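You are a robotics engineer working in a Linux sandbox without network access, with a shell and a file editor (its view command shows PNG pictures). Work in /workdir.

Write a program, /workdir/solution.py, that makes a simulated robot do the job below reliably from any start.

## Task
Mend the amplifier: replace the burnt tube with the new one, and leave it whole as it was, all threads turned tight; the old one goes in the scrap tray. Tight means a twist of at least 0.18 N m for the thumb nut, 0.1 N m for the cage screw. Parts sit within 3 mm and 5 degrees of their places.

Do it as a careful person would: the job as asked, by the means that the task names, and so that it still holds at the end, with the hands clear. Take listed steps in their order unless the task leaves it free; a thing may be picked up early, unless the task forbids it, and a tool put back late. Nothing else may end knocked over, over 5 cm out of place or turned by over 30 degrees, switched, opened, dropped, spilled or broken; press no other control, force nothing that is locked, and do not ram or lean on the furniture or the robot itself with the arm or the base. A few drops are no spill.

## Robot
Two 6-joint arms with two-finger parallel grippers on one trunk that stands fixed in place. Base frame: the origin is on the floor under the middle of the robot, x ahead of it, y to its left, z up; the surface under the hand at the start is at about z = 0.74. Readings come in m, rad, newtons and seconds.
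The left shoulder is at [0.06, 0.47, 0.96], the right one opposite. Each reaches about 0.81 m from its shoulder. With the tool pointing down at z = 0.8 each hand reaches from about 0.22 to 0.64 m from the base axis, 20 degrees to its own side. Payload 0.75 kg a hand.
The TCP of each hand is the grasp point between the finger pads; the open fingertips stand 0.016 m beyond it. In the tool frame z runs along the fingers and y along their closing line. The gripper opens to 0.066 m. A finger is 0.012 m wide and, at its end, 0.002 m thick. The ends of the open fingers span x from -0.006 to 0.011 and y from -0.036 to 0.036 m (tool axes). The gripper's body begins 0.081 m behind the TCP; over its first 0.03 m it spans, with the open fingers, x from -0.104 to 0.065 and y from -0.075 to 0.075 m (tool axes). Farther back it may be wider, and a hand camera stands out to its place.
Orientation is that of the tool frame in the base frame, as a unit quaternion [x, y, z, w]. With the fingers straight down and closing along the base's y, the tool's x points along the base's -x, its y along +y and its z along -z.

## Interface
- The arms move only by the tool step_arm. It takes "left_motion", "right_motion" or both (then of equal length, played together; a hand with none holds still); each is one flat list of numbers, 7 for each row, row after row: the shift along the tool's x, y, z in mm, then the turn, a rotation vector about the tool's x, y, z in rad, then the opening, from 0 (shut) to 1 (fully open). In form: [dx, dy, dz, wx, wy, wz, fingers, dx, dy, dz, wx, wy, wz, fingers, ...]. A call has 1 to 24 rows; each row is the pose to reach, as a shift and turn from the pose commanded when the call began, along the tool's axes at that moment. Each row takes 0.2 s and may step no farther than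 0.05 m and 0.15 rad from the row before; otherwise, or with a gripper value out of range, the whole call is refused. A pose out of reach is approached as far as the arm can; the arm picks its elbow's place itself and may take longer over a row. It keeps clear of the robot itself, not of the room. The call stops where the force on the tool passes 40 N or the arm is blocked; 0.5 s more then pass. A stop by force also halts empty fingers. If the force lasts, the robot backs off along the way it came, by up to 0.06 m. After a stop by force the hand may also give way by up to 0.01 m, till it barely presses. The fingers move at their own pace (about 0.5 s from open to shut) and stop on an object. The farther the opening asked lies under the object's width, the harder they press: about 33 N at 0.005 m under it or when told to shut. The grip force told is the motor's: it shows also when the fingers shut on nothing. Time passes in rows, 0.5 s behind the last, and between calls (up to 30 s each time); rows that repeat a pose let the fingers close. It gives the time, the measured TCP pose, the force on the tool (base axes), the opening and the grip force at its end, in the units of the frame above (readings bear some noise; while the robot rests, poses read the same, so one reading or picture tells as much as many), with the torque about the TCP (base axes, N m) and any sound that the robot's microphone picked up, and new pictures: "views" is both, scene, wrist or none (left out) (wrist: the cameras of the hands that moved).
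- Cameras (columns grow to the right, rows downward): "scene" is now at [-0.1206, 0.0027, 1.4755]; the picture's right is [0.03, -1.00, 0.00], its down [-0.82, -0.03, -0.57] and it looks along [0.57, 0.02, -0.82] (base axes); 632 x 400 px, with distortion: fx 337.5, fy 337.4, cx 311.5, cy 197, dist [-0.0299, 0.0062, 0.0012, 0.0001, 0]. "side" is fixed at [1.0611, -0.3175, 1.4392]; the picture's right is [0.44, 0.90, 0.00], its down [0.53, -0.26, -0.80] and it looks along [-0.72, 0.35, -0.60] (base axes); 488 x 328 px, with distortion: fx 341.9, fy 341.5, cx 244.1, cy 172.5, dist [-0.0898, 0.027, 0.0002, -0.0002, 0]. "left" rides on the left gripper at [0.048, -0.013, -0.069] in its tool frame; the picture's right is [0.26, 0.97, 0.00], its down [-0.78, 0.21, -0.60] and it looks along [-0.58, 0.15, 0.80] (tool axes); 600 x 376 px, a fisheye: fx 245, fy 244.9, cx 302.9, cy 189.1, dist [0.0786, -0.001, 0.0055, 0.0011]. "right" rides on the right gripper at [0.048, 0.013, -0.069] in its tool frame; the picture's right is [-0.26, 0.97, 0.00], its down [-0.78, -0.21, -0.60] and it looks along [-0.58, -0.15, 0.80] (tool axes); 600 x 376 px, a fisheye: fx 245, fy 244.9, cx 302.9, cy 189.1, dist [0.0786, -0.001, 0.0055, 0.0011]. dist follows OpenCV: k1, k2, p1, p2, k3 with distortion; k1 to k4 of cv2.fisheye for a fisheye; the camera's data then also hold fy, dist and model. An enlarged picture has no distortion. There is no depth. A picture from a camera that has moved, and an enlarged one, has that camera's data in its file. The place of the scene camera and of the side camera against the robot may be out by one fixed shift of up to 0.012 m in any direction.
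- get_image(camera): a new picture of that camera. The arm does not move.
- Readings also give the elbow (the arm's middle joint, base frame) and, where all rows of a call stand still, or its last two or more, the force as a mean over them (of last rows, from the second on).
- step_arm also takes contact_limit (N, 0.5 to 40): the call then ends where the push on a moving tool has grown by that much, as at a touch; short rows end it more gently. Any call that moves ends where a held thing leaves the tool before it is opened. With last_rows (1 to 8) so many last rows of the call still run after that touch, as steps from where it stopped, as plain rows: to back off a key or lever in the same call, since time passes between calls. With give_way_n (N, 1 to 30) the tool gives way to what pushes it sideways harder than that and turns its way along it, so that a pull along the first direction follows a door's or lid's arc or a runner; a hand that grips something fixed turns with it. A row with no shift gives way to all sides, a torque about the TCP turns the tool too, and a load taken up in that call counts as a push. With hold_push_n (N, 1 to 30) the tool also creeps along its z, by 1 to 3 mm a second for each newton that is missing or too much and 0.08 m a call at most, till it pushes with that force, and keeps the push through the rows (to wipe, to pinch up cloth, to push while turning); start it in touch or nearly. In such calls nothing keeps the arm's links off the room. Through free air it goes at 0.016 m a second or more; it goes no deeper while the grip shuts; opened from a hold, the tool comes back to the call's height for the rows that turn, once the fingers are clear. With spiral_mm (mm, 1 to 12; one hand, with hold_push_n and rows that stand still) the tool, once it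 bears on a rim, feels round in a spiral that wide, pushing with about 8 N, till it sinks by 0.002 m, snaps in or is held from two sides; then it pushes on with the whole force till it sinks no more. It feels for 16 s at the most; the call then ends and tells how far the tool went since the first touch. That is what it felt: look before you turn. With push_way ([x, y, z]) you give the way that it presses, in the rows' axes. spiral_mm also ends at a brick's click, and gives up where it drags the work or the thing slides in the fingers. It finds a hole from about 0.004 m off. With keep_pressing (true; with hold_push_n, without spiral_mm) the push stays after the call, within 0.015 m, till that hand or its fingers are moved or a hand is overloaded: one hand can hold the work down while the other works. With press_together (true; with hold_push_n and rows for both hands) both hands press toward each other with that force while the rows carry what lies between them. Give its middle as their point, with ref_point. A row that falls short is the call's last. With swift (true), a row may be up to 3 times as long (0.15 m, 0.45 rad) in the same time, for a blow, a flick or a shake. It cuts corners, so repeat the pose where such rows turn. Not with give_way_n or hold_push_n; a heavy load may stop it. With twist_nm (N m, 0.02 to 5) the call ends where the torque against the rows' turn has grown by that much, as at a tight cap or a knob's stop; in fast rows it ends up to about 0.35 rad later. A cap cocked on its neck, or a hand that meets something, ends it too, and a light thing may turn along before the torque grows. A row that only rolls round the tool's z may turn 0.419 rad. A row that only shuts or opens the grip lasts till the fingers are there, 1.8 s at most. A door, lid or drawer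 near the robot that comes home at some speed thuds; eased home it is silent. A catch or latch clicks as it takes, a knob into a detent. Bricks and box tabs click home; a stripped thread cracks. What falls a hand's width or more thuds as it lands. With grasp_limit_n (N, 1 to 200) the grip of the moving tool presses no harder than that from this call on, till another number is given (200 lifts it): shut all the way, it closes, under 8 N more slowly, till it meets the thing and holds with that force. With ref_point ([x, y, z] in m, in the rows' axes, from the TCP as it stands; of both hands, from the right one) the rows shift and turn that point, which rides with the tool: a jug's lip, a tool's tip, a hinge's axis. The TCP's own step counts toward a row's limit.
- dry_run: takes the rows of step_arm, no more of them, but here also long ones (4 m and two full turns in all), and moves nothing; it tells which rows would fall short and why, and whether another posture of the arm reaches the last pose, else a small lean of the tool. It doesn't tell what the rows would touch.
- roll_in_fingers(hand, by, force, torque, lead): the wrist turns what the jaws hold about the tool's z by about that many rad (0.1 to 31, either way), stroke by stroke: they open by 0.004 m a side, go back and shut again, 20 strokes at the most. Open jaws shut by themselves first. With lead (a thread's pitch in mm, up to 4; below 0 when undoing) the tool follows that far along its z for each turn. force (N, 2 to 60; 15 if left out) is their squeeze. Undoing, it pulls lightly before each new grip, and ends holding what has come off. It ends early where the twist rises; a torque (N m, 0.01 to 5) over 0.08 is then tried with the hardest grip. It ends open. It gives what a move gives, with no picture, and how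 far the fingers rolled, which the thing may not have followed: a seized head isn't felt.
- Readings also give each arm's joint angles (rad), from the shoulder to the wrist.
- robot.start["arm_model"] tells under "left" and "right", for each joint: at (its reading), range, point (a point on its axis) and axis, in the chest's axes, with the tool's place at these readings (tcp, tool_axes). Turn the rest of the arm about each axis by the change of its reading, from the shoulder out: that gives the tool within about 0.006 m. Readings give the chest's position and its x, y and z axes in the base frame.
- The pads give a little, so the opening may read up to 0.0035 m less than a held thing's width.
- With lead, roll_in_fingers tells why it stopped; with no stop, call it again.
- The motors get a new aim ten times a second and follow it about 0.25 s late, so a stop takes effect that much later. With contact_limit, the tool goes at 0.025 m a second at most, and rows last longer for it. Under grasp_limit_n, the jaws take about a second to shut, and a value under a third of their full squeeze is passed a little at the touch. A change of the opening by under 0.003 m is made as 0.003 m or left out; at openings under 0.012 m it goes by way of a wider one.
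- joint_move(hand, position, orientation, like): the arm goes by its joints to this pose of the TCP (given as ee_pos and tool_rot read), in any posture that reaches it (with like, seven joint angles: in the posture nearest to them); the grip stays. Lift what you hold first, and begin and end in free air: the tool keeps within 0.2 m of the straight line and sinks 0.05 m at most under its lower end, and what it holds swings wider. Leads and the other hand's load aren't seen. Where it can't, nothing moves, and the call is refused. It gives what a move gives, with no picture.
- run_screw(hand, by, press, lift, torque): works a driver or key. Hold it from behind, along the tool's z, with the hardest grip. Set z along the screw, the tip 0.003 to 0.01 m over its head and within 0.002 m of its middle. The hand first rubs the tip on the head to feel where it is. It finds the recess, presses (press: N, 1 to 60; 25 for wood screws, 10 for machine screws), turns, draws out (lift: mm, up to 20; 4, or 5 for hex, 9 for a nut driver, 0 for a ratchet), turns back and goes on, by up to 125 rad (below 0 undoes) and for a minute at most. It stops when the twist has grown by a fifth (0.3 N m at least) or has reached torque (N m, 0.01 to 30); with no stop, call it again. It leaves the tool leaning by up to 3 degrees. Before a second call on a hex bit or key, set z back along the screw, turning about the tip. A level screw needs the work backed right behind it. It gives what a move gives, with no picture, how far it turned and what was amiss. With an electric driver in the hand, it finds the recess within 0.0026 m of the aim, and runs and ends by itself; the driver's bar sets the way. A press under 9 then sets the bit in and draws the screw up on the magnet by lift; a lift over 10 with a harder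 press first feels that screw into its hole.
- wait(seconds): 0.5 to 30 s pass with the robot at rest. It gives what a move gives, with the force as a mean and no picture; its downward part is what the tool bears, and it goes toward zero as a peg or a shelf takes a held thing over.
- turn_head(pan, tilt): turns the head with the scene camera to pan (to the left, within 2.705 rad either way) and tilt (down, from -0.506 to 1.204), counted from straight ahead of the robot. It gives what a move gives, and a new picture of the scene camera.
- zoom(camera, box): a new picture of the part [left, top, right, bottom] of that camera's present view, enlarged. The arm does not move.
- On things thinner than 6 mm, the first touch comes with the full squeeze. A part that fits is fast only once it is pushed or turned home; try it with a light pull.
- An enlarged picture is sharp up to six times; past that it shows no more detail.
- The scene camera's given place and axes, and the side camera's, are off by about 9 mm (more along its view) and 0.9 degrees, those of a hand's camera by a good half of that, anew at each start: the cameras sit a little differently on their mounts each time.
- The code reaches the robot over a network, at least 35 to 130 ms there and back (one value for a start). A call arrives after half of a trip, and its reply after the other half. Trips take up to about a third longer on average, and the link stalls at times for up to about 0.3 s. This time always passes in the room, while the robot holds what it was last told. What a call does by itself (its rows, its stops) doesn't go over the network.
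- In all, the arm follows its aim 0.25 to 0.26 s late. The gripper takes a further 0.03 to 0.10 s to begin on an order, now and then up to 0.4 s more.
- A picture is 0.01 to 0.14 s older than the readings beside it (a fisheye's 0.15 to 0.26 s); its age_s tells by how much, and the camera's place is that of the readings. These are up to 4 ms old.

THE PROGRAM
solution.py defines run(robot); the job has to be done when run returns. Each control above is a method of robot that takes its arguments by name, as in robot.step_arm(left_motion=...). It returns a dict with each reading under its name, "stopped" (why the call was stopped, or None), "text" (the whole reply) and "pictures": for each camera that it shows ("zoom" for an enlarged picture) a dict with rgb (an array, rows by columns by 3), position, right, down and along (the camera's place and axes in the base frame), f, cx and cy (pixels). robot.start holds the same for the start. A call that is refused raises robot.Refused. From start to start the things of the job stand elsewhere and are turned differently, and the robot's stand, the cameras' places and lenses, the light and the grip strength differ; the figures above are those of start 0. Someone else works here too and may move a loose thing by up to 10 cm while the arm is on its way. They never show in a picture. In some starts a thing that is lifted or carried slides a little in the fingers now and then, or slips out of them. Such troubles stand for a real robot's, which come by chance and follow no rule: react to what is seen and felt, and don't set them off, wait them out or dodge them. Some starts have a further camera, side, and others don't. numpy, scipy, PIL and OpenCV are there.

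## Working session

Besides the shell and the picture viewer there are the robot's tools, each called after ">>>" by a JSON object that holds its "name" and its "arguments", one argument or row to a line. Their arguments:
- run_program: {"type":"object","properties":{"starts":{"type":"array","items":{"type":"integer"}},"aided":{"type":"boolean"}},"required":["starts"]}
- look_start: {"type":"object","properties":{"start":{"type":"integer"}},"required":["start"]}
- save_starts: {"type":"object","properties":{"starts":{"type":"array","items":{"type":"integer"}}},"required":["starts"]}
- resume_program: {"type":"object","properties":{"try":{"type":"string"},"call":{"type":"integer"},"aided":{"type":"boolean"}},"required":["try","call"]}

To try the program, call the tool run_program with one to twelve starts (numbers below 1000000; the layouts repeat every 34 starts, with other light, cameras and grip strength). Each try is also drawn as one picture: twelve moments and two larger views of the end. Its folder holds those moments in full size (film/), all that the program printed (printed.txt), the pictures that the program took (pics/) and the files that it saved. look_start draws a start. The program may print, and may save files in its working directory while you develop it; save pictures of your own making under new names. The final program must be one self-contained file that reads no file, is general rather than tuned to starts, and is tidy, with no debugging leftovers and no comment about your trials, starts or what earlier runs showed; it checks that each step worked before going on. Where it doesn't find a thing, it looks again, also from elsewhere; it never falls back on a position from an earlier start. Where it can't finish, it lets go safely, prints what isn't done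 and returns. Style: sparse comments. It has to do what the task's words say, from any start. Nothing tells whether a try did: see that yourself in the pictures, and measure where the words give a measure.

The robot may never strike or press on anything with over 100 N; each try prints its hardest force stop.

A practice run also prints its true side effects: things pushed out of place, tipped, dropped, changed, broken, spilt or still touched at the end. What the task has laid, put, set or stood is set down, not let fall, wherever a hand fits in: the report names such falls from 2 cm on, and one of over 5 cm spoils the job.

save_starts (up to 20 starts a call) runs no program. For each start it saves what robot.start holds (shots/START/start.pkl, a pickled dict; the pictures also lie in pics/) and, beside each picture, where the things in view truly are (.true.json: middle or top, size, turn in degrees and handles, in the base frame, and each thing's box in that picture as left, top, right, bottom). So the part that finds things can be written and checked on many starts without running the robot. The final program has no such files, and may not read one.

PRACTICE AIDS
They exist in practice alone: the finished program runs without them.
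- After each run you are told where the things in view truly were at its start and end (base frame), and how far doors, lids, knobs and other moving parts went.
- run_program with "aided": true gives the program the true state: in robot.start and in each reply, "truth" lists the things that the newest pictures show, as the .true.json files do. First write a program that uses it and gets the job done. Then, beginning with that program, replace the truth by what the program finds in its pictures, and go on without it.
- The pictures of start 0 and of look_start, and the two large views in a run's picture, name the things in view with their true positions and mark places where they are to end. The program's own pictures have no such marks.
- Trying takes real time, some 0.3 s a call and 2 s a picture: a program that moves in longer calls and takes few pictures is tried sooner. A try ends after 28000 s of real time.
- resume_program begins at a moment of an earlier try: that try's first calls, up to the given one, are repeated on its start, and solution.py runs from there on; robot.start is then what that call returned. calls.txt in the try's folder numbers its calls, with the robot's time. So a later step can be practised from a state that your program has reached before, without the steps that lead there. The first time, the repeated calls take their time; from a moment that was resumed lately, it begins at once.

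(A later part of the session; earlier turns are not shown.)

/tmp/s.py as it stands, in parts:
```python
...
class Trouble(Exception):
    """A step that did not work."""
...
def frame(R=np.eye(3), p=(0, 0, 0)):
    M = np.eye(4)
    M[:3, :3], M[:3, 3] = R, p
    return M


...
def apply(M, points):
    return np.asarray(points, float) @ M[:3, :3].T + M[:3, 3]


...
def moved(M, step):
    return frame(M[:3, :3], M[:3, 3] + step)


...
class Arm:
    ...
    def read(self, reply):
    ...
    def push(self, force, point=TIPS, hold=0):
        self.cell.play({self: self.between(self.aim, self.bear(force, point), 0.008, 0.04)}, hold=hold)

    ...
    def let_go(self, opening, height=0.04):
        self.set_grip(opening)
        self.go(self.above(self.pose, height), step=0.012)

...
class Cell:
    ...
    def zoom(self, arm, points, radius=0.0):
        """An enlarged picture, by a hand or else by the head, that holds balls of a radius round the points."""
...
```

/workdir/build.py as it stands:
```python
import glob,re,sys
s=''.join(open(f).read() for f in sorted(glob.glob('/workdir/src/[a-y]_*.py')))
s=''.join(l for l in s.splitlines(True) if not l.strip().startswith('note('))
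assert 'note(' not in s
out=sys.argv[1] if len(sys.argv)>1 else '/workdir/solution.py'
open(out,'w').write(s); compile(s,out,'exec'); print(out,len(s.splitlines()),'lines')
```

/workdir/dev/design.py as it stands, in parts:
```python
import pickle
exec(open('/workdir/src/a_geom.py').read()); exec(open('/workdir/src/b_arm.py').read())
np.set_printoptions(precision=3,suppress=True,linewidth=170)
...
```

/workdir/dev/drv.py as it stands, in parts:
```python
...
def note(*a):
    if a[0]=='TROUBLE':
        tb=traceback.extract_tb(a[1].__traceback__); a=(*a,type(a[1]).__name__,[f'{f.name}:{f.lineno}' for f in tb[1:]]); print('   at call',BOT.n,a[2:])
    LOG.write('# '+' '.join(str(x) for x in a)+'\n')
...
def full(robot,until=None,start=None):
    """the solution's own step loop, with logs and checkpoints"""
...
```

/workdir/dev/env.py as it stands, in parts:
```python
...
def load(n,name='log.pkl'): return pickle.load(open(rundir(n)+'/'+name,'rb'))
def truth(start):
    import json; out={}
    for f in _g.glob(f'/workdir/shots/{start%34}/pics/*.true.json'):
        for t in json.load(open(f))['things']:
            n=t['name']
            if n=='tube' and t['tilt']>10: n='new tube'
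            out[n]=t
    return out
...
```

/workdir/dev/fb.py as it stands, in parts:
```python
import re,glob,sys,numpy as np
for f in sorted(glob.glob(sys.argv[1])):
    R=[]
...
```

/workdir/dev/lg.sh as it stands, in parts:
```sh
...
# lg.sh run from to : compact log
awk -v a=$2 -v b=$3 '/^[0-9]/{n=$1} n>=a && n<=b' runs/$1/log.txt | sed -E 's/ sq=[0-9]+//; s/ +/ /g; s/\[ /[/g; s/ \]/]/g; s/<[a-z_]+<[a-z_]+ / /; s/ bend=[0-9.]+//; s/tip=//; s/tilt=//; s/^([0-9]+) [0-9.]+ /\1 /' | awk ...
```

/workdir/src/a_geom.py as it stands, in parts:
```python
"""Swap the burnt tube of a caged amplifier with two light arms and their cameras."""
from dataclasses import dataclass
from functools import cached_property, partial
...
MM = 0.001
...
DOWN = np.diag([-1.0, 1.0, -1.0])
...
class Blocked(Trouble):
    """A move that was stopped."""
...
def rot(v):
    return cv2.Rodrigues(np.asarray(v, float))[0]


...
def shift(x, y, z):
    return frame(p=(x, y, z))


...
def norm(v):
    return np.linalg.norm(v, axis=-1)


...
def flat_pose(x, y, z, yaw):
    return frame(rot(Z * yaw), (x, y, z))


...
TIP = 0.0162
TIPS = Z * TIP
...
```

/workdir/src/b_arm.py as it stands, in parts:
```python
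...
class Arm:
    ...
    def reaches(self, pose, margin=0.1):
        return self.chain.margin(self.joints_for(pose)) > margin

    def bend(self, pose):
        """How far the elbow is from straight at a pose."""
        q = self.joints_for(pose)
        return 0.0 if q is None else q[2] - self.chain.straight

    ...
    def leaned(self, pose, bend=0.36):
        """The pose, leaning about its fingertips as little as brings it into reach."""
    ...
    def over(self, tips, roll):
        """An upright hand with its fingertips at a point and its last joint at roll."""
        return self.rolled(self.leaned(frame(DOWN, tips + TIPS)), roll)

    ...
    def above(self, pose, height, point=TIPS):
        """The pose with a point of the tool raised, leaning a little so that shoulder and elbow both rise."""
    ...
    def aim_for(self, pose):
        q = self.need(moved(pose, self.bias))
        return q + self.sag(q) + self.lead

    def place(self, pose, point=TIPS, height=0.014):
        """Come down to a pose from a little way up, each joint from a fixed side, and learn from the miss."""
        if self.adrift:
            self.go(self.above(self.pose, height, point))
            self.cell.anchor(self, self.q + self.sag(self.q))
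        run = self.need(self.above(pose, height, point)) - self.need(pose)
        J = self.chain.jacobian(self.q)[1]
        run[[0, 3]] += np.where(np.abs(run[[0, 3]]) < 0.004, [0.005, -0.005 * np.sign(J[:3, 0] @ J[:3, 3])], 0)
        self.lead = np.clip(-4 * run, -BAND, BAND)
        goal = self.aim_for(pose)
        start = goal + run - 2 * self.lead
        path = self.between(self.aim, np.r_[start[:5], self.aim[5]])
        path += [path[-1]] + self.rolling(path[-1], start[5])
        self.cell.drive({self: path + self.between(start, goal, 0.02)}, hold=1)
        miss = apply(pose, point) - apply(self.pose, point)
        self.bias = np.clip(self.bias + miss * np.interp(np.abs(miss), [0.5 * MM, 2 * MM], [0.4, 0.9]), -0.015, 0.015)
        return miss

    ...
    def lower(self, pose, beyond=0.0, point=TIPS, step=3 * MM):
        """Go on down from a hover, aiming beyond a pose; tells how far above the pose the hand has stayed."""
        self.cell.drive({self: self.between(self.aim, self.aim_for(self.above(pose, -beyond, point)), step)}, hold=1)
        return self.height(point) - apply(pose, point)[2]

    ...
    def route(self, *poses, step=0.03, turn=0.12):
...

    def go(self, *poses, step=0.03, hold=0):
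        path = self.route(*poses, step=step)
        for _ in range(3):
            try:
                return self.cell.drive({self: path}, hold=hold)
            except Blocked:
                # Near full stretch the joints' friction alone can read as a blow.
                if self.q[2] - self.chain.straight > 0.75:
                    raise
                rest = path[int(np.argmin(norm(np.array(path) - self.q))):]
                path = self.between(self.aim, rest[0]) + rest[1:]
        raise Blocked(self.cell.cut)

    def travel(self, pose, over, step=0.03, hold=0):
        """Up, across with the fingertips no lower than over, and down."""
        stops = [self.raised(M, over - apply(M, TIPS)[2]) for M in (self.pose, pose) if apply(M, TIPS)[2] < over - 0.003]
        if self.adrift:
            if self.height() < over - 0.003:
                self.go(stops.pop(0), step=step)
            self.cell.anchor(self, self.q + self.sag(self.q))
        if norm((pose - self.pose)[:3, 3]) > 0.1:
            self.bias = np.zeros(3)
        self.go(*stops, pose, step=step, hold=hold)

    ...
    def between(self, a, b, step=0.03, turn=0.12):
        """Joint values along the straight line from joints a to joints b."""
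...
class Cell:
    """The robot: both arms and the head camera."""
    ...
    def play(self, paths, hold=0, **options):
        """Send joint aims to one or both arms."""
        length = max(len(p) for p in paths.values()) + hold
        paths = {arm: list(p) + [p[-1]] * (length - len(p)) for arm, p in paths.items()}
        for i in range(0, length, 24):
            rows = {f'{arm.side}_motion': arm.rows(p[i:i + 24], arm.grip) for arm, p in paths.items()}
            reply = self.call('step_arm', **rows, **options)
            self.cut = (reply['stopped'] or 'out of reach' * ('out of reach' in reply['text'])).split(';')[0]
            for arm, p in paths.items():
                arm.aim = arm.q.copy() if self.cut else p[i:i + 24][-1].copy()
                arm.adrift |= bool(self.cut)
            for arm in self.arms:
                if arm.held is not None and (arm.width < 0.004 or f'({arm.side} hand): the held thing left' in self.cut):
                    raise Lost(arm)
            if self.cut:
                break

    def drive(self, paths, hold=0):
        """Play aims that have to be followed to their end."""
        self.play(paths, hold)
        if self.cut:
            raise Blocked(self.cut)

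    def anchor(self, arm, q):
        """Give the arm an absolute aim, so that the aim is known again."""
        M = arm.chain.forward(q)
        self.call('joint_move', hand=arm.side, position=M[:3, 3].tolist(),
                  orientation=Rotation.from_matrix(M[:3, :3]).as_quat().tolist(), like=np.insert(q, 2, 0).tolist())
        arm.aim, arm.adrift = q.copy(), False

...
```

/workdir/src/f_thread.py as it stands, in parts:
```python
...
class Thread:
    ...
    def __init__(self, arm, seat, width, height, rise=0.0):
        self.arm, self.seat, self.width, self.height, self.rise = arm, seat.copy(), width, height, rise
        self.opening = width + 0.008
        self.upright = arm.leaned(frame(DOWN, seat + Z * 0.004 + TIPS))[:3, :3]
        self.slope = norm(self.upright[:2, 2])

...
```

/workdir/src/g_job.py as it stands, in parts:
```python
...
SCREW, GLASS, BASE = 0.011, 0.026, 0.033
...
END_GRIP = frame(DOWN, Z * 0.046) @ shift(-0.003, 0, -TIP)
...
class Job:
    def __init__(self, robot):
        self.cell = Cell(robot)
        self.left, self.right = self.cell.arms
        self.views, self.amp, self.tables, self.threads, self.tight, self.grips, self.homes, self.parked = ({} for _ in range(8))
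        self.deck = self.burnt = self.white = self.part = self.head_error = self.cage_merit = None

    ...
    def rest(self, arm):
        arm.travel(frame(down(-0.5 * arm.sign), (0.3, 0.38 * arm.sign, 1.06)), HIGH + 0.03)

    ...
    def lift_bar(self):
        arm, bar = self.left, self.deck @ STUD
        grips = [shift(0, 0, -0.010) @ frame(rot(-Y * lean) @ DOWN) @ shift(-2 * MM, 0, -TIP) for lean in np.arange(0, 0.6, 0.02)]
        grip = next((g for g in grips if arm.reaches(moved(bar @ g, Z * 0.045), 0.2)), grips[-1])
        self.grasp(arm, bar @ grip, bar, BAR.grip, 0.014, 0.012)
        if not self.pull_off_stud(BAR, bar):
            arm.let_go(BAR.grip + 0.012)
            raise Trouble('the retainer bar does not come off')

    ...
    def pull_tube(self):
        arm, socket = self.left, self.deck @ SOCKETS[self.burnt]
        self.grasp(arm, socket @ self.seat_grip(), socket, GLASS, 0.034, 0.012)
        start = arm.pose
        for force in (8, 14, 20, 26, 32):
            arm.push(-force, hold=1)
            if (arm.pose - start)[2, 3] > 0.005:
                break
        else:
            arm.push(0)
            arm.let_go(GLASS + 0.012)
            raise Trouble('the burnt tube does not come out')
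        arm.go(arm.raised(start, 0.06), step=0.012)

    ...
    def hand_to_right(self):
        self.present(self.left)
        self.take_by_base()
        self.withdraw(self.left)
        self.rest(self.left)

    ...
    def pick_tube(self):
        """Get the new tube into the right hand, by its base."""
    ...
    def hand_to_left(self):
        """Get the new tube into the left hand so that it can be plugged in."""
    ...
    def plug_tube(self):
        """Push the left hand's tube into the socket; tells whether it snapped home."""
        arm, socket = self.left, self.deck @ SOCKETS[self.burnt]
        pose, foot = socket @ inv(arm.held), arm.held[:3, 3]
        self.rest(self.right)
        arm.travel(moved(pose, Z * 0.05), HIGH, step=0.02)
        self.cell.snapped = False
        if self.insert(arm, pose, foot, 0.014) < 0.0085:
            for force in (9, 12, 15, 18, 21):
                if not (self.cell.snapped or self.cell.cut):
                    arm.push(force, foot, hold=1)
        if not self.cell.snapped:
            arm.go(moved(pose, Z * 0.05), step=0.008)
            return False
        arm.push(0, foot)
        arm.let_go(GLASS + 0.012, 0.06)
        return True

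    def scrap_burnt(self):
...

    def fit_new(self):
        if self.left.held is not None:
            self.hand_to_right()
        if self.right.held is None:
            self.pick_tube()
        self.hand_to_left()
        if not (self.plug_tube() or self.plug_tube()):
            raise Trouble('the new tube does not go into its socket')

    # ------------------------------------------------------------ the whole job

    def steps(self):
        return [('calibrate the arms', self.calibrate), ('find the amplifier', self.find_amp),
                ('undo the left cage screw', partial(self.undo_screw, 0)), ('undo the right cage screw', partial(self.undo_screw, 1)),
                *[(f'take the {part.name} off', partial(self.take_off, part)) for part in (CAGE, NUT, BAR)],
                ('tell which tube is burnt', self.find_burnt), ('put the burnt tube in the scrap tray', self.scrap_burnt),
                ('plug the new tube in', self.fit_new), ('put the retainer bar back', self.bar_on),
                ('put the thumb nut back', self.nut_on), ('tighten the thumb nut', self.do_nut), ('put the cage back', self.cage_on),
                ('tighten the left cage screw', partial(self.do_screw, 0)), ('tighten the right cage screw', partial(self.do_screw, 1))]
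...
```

View /workdir/v/a.png

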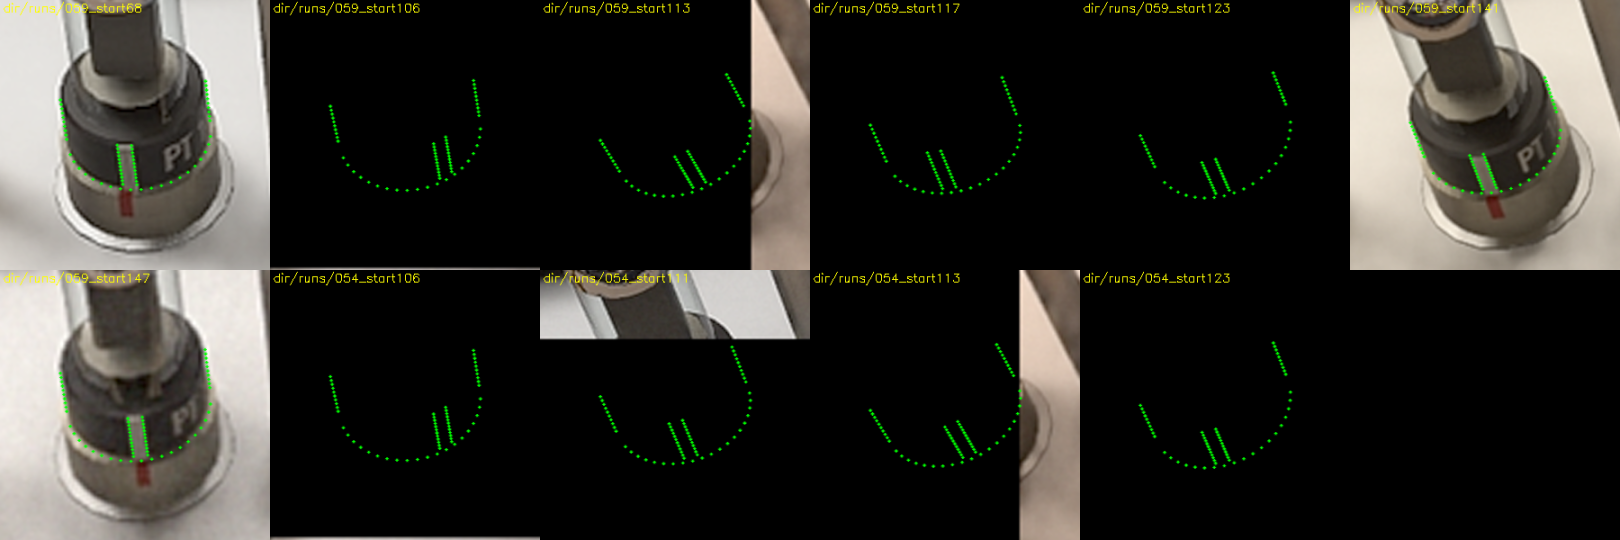

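```bash
cd /workdir; python - <<'E'
g='src/g_job.py'; s=open(g).read()
def sub(a,b):
    global s
    assert s.count(a)==1,a; s=s.replace(a,b)
sub('''            raise Trouble('the burnt tube does not come out')
''','''            raise Trouble('the tube does not come out')
        self.plugged = False
''')
sub('''        if not self.cell.snapped:
            arm.go(moved(pose, Z * 0.05), step=0.008)
            return False
        arm.push(0, foot)
        arm.let_go(GLASS + 0.012, 0.06)
        return True
''','''        self.plugged = self.cell.snapped
        if self.plugged:
            arm.push(0, foot)
            arm.let_go(GLASS + 0.012, 0.06)
        else:
            arm.go(moved(pose, Z * 0.05), step=0.008)
        return self.plugged

    def key_turn(self):
        """How far the head camera sees the plugged tube turned from the socket's mark."""
        socket = self.head_error @ self.deck @ SOCKETS[self.burnt]
        for _ in range(2):
            seen, merit = fit(tube_key_shape, socket, [self.cell.zoom(None, apply(socket, Z * 0.01), 0.05)], (6, 6, 0), (0, 0, 12), 0.25)
            if merit > 0.6:
                break
            self.rest(self.left)
        note('key', np.degrees(gap(socket, seen)[5]), merit)
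        return gap(socket, seen)[5] * (merit > 0.45)
''')
a=s.index("    def fit_new(self):"); b=s.index("    # ------------------------------------------------------------ the whole job")
s=s[:a]+'''    def fit_new(self):
        if not self.plugged:
            if self.left.held is not None:
                self.hand_to_right()
            if self.right.held is None:
                self.pick_tube()
            self.hand_to_left()
        for _ in range(3):
            if not (self.plugged or self.plug_tube() or self.plug_tube()):
                break
            turn = self.key_turn()
            if abs(turn) < np.radians(2.8):
                return
            self.pull_tube()
            self.left.held = self.left.held @ frame(rot(Z * turn))
        raise Trouble('the new tube does not go into its socket the right way')

'''+s[b:]
sub("self.deck = self.burnt = self.white = self.part","self.deck = self.burnt = self.white = self.plugged = self.part")
open(g,'w').write(s)
E
grep -vE "^# fit" runs/059_start103/log.txt | awk '/^[0-9]/{n=$1} n>=165 && n<=232' | sed -E 's/ sq=[0-9]+//; s/ +/ /g; s/\[ /[/g; s/<[a-z_]+<[a-z_]+ / /; s/tip=//; s/tilt=//; s/\(left hand\).*//' | awk '/^# miss/{printf " %s", substr($0,3); next}{printf "\n%s", substr($0,1,150)}'
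```

```text
165 348.3 r go n=5 [301. -379.9 1043.3] [0.3 -0.1] q6=-0.193 bend=1.73 w=19.5 F=[10. 5.1 4.5] 
166 348.3 zoom zoom 
167 349.9 l set_grip n=1 [296.6 381.7 1045.8] [0.4 0. ] q6=-0.131 bend=1.72 w=37.6 F=[3.1 -2.4 2.8] 
168 353.7 l go n=16 [357.5 -48.7 968.7] [-0. -37.1] q6=-0.935 bend=1.12 w=37.6 F=[-9.6 12.9 -1. ] 
169 355.6 l place n=6 [359.8 -51.6 960.1] [0.3 -37.3] q6=-0.958 bend=1.12 w=37.6 F=[2. -1.6 5.7]  miss [0.3 0.6 -4. ] bias [0.1 0.3 -3.6]
170 357.7 l place n=7 [360.1 -51.2 957.3] [0.4 -37.3] q6=-0.958 bend=1.13 w=37.6 F=[0.8 -2.4 5.7]  miss [-0. 0.2 -1.2] bias [0.1 0.4 -4.4]
171 359.5 l lower n=6 [360.7 -51. 929.3] [0.1 -37.3] q6=-1.021 bend=1.17 w=37.6 F=[3. -3.1 7. ] 
172 360.6 l set_grip n=1 [360.1 -51.3 929. ] [0.1 -37.2] q6=-1.022 bend=1.17 w=13.5 F=[-2.7 2.4 5.9] 
173 362.4 l go n=6 [360.7 -50.6 939.4] [-0.3 -37.1] q6=-0.987 bend=1.15 w=13.5 F=[-0.5 -0.2 -16. ] 
174 365.5 l go n=12 [355.8 -53.1 1068.8] [-0.3 -37.3] q6=-0.744 bend=0.81 w=13.5 F=[-10.6 15. -15.9] 
175 365.5 dry_run allowed every row is in reach
176 369.0 l go n=13 [427.9 176.4 1065.9] [-0.5 -37.5] q6=-1.304 bend=1.29 w=13.5 F=[19.8 -9.7 -0.2] 
177 374.4 l go n=24 [485.2 344.4 930.3] [38.1 1.4] q6=1.103 bend=1.95 w=13.5 F=[1.1 -2. 3.5] 
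178 375.3 l go n=1 [485.3 342.6 910.8] [37.5 -0. ] q6=1.142 bend=1.97 w=13.5 F=[2.6 -3. 3.7] 
179 377.3 l place n=6 [486.2 345.4 891.7] [37.6 -0.1] q6=1.295 bend=2.00 w=13.5 F=[-0.8 -1.1 1.3]  miss [-1.5 -0.2 0.8] bias [-1.1 -0.1 0.4]
180 379.8 l lower n=9 [486.2 346.5 873.9] [37.5 0.2] q6=1.478 bend=2.02 w=13.5 F=[2.2 -1.8 2.7] 
181 381.7 l set_grip n=1 [486. 346.1 873.3] [37.5 0.2] q6=1.482 bend=2.02 w=29.7 F=[-0.5 0.5 0.1] 
182 383.1 l go n=4 [485. 347.2 911.1] [36.6 0.4] q6=1.058 bend=1.96 w=29.7 F=[-1.5 0.7 -10.3] 
183 384.3 wait 
# ===== nutoff
184 385.8 l set_grip n=1 [485.1 347.2 912.2] [36.6 0.4] q6=1.055 bend=1.96 w=44.6 F=[0.5 -0.1 0.3] 
185 390.7 l go n=21 [361.1 -15.9 923.9] [0.5 -1. ] q6=2.096 bend=0.36 w=44.6 F=[-3.3 3.9 4.6] 
186 390.7 zoom zoom 
187 392.9 l roll n=7 [359. -16.9 918.9] [0.1 -0.6] q6=0.002 bend=0.36 w=44.6 F=[2.8 -3.4 4. ] 
188 392.9 zoom zoom 
189 395.1 l roll n=7 [357.8 -15.5 912.5] [-0.2 0. ] q6=-2.095 bend=0.38 w=44.6 F=[-14.2 25.8 -7.4] 
190 395.1 zoom zoom 
191 396.4 l set_grip n=1 [358.3 -16. 912.3] [-0.1 -0.1] q6=-2.100 bend=0.38 w=34.7 F=[12.5 -19.9 6.1] 
192 398.3 l place n=6 [359.1 -18. 906.8] [0.2 -0.3] q6=-2.099 bend=0.39 w=34.7 F=[3.8 -7.9 7.5]  miss [-0.6 1.1 -3.2] bias [-0.3 0.6 -2.9]
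193 399.7 l place n=7 [356.3 -18.3 908.7] [0.4 -0.3] q6=-2.100 bend=0.40 w=34.7 F=[-2.2 4.8 -0.7] stops so far: 1, the hardest at 40 N | stopped in ro
# TROUBLE stopped in row 4 
194 401.0 l set_grip n=1 [356.4 -18.2 908.7] [0.4 -0.3] q6=-2.100 bend=0.40 w=46.5 F=[6.4 -13. 4.2] stops so far: 1, the hardest at 40 N
195 402.5 l go n=4 [356.7 -18.9 960.2] [1.6 -2.2] q6=-2.099 bend=0.22 w=46.5 F=[-14.4 24.9 -9.1] stops so far: 1, the hardest at 40 N
196 403.3 l set_grip n=1 [356.7 -19.1 960.5] [1.6 -2.3] q6=-2.099 bend=0.22 w=46.5 F=[-13.6 22.2 -8.1] stops so far: 1, the hardest at 40 N
197 404.8 l go n=2 [359.3 -16.5 918.6] [0.3 -0.8] q6=-2.099 bend=0.38 w=46.5 F=[13.2 -21.9 5.6] stops so far: 2, the hardest at 40 N | stopped in row 
198 405.7 l go n=1 [359.3 -17.1 927.4] [0.5 -1.2] q6=-2.100 bend=0.35 w=46.5 F=[-6.1 9.3 -7.3] stops so far: 2, the hardest at 40 N
199 406.8 l roll n=2 [359.5 -17.1 927.8] [0.5 -1.2] q6=-2.099 bend=0.35 w=46.5 F=[4.5 -7.2 -0.7] stops so far: 2, the hardest at 40 N
200 406.8 zoom zoom 
201 409.0 l roll n=7 [361.1 -17.8 927.7] [0.8 -1.6] q6=-0.004 bend=0.35 w=46.5 F=[11.1 -20.1 2.7] stops so far: 2, the hardest at 40 N
202 409.0 zoom zoom 
203 411.5 l roll n=7 [361.6 -17.7 929.2] [0.8 -1.7] q6=2.096 bend=0.35 w=46.5 F=[16.2 -26.6 5.7] stops so far: 2, the hardest at 40 N
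204 411.5 zoom zoom 
205 412.9 l set_grip n=1 [361.5 -17.6 928.7] [0.7 -1.6] q6=2.096 bend=0.35 w=34.7 F=[-9.6 14.6 -9.3] stops so far: 2, the hardest at 40 N
206 413.9 l go n=2 [362.7 -18.6 951. ] [1.7 -3.2] q6=2.095 bend=0.32 w=34.7 F=[-2.7 2.1 -10.2] stops so far: 2, the hardest at 40 N
207 414.8 joint_move anchor stops so far: 2, the hardest at 40 N
208 416.7 l place n=6 [359.4 -16.6 902.1] [0.3 -0.4] q6=2.094 bend=0.44 w=34.7 F=[-6.5 9.5 0.5] stops so far: 2, the hardest at 40 N miss [0.4 0.4 1.4] bias [-0.1 0.8 -1.9]
209 418.4 l place n=18 [357.7 -18.1 897.6] [0.6 -0.3] q6=1.353 bend=0.45 w=34.7 F=[9.3 -15.4 4.9] stops so far: 3, the hardest at 40 N | stopped in ro
# TROUBLE stopped in row 6 
210 420.3 l set_grip n=1 [357.8 -18.2 897.2] [0.6 -0.3] q6=1.363 bend=0.45 w=46.5 F=[11.5 -19.6 5.4] stops so far: 3, the hardest at 40 N
211 421.8 l go n=4 [357.4 -17.1 945. ] [1.2 -1.1] q6=1.370 bend=0.28 w=46.5 F=[-12. 19.8 -9.4] stops so far: 3, the hardest at 40 N
212 422.6 l set_grip n=1 [357.3 -17.2 945.3] [1.2 -1.2] q6=1.370 bend=0.28 w=46.5 F=[-10.7 18.4 -8.4] stops so far: 3, the hardest at 40 N
213 424.2 l go n=2 [359.7 -16.3 914.4] [0.4 -0.5] q6=1.383 bend=0.39 w=46.5 F=[10.9 -18.7 7. ] stops so far: 4, the hardest at 40 N | stopped in row 2
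214 425.0 l go n=1 [360.6 -16.5 923.5] [0.5 -0.9] q6=1.371 bend=0.36 w=46.5 F=[-11.4 18.3 -8.2] stops so far: 4, the hardest at 40 N
215 426.3 l roll n=3 [361.3 -16.8 928.1] [0.5 -1.3] q6=2.091 bend=0.34 w=46.5 F=[-7. 10.9 -5.1] stops so far: 4, the hardest at 40 N
216 426.3 zoom zoom 
217 428.5 l roll n=7 [361.6 -16.2 922.1] [0.5 -1.1] q6=-0.000 bend=0.37 w=46.5 F=[0.8 -0.2 -4.2] stops so far: 4, the hardest at 40 N
218 428.5 zoom zoom 
219 430.7 l roll n=7 [361.1 -16.1 923.5] [0.4 -1. ] q6=-2.098 bend=0.36 w=46.5 F=[-4.2 7.4 -5.5] stops so far: 4, the hardest at 40 N
220 430.7 zoom zoom 
221 432.0 l set_grip n=1 [360.9 -16.2 923.8] [0.4 -1.1] q6=-2.100 bend=0.36 w=34.7 F=[6.4 -10.1 0.5] stops so far: 4, the hardest at 40 N
222 433.0 l go n=2 [361.6 -16. 945.7] [1.3 -2.6] q6=-2.100 bend=0.35 w=34.7 F=[-2.7 3. -9.2] stops so far: 4, the hardest at 40 N
223 433.9 joint_move anchor stops so far: 4, the hardest at 40 N
224 435.8 l place n=6 [358.7 -15.5 904. ] [0.1 -0.4] q6=-2.099 bend=0.44 w=34.7 F=[0.3 -1.1 5.6] stops so far: 4, the hardest at 40 N miss [-0.2 -1.4 -0.5] bias [-0.2 -0.2 -2.1]
225 437.9 l place n=7 [359.2 -16.7 885.5] [0.1 -0.3] q6=-2.897 bend=0.48 w=34.7 F=[5. -8.6 7.3] stops so far: 4, the hardest at 40 N miss [-0.4 0.4 1.9] bias [-0.3 -0.1 -0.4]
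226 438.9 l set_grip n=1 [359.1 -16.7 885. ] [0.1 -0.3] q6=-2.897 bend=0.49 w=25.7 F=[-9.8 15.8 -0.1] stops so far: 4, the hardest at 40 N
227 442.6 l roll n=15 [359.3 -16.6 885.7] [-0. -0.1] q6=2.889 bend=0.47 w=25.7 F=[15.6 -27.7 13.5] stops so far: 4, the hardest at 40 N
228 444.4 l set_grip n=1 [359.1 -16.4 884.1] [-0. -0.1] q6=2.899 bend=0.48 w=35.0 F=[12. -20.5 4.6] stops so far: 4, the hardest at 40 N
229 447.9 l place n=21 [357.4 -17.9 900.8] [0.6 -0.3] q6=-0.884 bend=0.44 w=35.0 F=[-3.4 5.3 -1.7] stops so far: 5, the hardest at 40 N | stopped in r
# TROUBLE stopped in row 15 
230 449.2 l set_grip n=1 [357.5 -18.1 900.8] [0.7 -0.4] q6=-0.884 bend=0.44 w=46.9 F=[10.8 -19. 5.9] stops so far: 5, the hardest at 40 N
231 450.6 l go n=4 [357.9 -18.2 958.2] [1.7 -2. ] q6=-0.886 bend=0.23 w=46.9 F=[-16.3 27.6 -9.2] stops so far: 5, the hardest at 40 N
232 452.0 l set_grip n=1 [358.1 -18.5 958.8] [1.8 -2.1] q6=-0.886 bend=0.22 w=43.9 F=[-14.7 26.9 -7.7] stops so far: 5, the hardest at 40 N
```

```bash
cd /workdir; python - <<'E'
def sub(f,a,b):
    s=open(f).read(); assert s.count(a)==1,(f,a,s.count(a)); open(f,'w').write(s.replace(a,b))
f='src/b_arm.py'
s=open(f).read(); a=s.index("    def go(self"); b=s.index("    def travel(")
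s=s[:a]+'''    def drive(self, path, hold=0):
        """Play aims that have to be followed to their end."""
        for _ in range(5):
            self.cell.play({self: path}, hold)
            if not self.cell.cut:
                return
            # Near full stretch the joints' friction alone can read as a blow.
            if self.q[2] - self.chain.straight > 0.75:
                break
            rest = path[max(0, min(self.cell.rows_done - 2, len(path) - 1)):]
            path = self.between(self.aim, rest[0]) + rest[1:]
        raise Trouble(self.cell.cut)

    def go(self, *poses, step=0.03, hold=0):
        self.drive(self.route(*poses, step=step), hold)

'''+s[b:]
a=s.index("    def drive(self, paths"); b=s.index("    def anchor(")
s=s[:a]+s[b:]
s=s.replace("self.cell.drive({self: path + self.between(start, goal, 0.02)}, hold=1)","self.drive(path + self.between(start, goal, 0.02), hold=1)")
s=s.replace("self.cell.drive({self: self.between(self.aim, self.aim_for(self.above(pose, -beyond, point)), step)}, hold=1)","self.drive(self.between(self.aim, self.aim_for(self.above(pose, -beyond, point)), step), hold=1)")
open(f,'w').write(s)
E
grep -h "stopped" runs/059_start103/log.txt | cut -c150-420 | head -5; grep -n "drive\|Blocked" src/*.py
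```

```text
 hardest at 40 N | stopped in row 4 (left hand): the force on the tool passed its limit at 40 N (the readings are from after the stop); the commanded pose is now the measured one
, 'lift:199', 'lift_nut:385', 'hover:237', 'place_logged:37', 'place:228', 'drive:366']
, the hardest at 40 N | stopped in row 2 (left hand): the force on the tool passed its limit at 40 N (the readings are from after the stop); the commanded pose is now the measured one
ardest at 40 N | stopped in row 6 (left hand): the force on the tool passed its limit at 40 N (the readings are from after the stop); the commanded pose is now the measured one
, 'lift:199', 'lift_nut:386', 'undo:77', 'turn:65', 'take:52', 'place_logged:37', 'place:228', 'drive:366']
src/a_geom.py:20:class Blocked(Trouble):
src/b_arm.py:228:        self.drive(path + self.between(start, goal, 0.02), hold=1)
src/b_arm.py:245:        self.drive(self.between(self.aim, self.aim_for(self.above(pose, -beyond, point)), step), hold=1)
src/b_arm.py:273:    def drive(self, path, hold=0):
src/b_arm.py:287:        self.drive(self.route(*poses, step=step), hold)
src/e_find.py:151:    # The screwdriver's handle is grey as well, but has orange ends.
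```

```bash
cd /workdir; python - <<'E'
def sub(f,a,b):
    s=open(f).read(); assert s.count(a)==1,(f,a,s.count(a)); open(f,'w').write(s.replace(a,b))
f='src/b_arm.py'
sub(f,'''            self.cell.play({self: path}, hold)
            if not self.cell.cut:
''','''            row = self.cell.play({self: path}, hold)
            if not self.cell.cut:
''')
sub(f,"path[max(0, min(self.cell.rows_done - 2, len(path) - 1)):]","path[min(row, len(path)) - 1:]")
sub(f,'"""Send joint aims to one or both arms."""','"""Send joint aims to one or both arms; tells the number of the last row that was begun."""')
sub(f,'''            if self.cut:
                break
''','''            if self.cut:
                return i + int(row[1] if (row := re.search(r'row (\\d+)', self.cut)) else 1)
        return length
''')
sub(f,'''        self.bias = np.clip(self.bias + miss''','''        if not self.adrift:
            self.bias = np.clip(self.bias + miss''')
sub(f,"self.leaned(frame(DOWN, tips + TIPS)), roll)","self.leaned(frame(DOWN, tips + TIPS), 0.55), roll)")
sub('src/a_geom.py','''class Blocked(Trouble):
    """A move that was stopped."""


''','')
sub('src/a_geom.py','from dataclasses','import re\nfrom dataclasses')
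sub('src/f_thread.py',"self.upright = arm.leaned(frame(DOWN, seat + Z * 0.004 + TIPS))[:3, :3]","# A tall part bears more lean, which keeps the arm away from full stretch.\n        self.upright = arm.leaned(frame(DOWN, seat + Z * 0.004 + TIPS), 0.28 + 20 * height)[:3, :3]")
sub('src/g_job.py',"if arm.reaches(moved(bar @ g, Z * 0.045), 0.2)), grips[-1])","if arm.bend(moved(bar @ g, Z * 0.045)) > 0.5), grips[-1])")
E
cat > dev/lean.py <<'E'
exec(open('/workdir/dev/env.py').read())
class R: start=pickle.load(open('/workdir/shots/0/start.pkl','rb'))
seen=set()
for n in range(34):
    R.start=pickle.load(open(f'/workdir/shots/{n}/start.pkl','rb')); c=Cell(R); t=truth(n); k=t['tube cage']; amp=flat_pose(*k['centre'][:2],STRAP,np.radians(k['yaw']))
    key=(round(amp[0,3],2),round(amp[1,3],2),k['yaw'])
    if key in seen: continue
    seen.add(key); a=c.left; st=(amp@STUD)[:3,3]
    sl=[round(norm(a.leaned(frame(DOWN,st+Z*0.004+TIPS),b)[:2,2]),2) for b in (0.36,0.6)]
    grips=[(l,shift(0,0,-0.010)@frame(rot(-Y*l)@DOWN)@shift(-2*MM,0,-TIP)) for l in np.arange(0,0.6,0.02)]
    bl=next((round(l,2) for l,g in grips if a.bend(moved(amp@STUD@g,Z*0.045))>0.5),None)
    sc=[min((round(norm(x.leaned(frame(DOWN,(amp@p)[:3,3]+TIPS))[:2,2]),2),round(x.bend(x.leaned(frame(DOWN,(amp@p)[:3,3]+TIPS))),2),x.side[0]) for x in c.arms) for p in POSTS]
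    print(n,key,'nut slope',*sl,'bar lean',bl,'socket bend',[round(a.bend(moved(amp@SOCKETS[0]@END_GRIP,Z*u)),2).item() for u in (0,0.05)],'screws',[f'{x[0]} {x[1]} {x[2]}' for x in sc])
E
python dev/lean.py | sed 's/np.float64//g'
```

```text
0 ((0.41), (0.11), -90.0) nut slope 0.0 0.0 bar lean 0.0 socket bend [1.33, 1.26] screws ['0.0 1.39 l', '0.07 0.36 l']
1 ((0.36), (-0.04), -90.0) nut slope 0.0 0.05 bar lean 0.08 socket bend [0.83, 0.72] screws ['0.0 1.0 l', '0.0 1.35 r']
2 ((0.41), (0.01), -90.0) nut slope 0.0 0.0 bar lean 0.02 socket bend [0.9, 0.8] screws ['0.0 1.04 l', '0.0 0.95 r']
3 ((0.36), (0.06), -90.0) nut slope 0.0 0.0 bar lean 0.0 socket bend [1.33, 1.25] screws ['0.0 1.42 l', '0.0 0.89 r']
4 ((0.35), (0.16), -45.0) nut slope 0.0 0.0 bar lean 0.0 socket bend [1.74, 1.66] screws ['0.0 1.84 l', '0.0 0.73 l']
11 ((0.41), (-0.04), -90.0) nut slope 0.09 0.17 bar lean 0.24 socket bend [0.55, 0.38] screws ['0.0 0.78 l', '0.0 1.16 r']
14 ((0.46), (0.06), -90.0) nut slope 0.0 0.0 bar lean 0.0 socket bend [0.91, 0.81] screws ['0.0 1.01 l', '0.05 0.37 r']
15 ((0.46), (0.11), -90.0) nut slope 0.0 0.0 bar lean 0.0 socket bend [1.12, 1.03] screws ['0.0 1.18 l', '0.21 0.36 l']
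```

```bash
cd /workdir; sort -k2 -n /tmp/mon.txt | tail -2; cat > solution.py <<'E'
exec(open('/workdir/dev/drv.py').read())
def run(robot): full(robot)
E
sed -i "s/^SNAPS=.*/SNAPS={}/" dev/drv.py; python build.py /tmp/s.py; python - <<'E'
print([(n,n%34) for n in (103,181,200,201,218,219,235,263,287,299)])
E
```

```text
01:02:47 2053 1930 14/0.5 15/0.2 282/3.5 15/0.2 15/0.2 285/4.0 299/3.8 15/0.2 289/3.6 15/0.2 304/3.9 15/0.2 296/3.9 16/0.2 283/3.8
00:58:47 2060 1924 14/0.5 15/0.2 282/4.3 15/0.2 15/0.2 285/4.9 299/4.5 15/0.2 289/4.4 15/0.2 304/4.6 15/0.2 296/4.5 16/0.2 283/4.6
/tmp/s.py 2042 lines
[(103, 1), (181, 11), (200, 30), (201, 31), (218, 14), (219, 15), (235, 31), (263, 25), (287, 15), (299, 27)]
```

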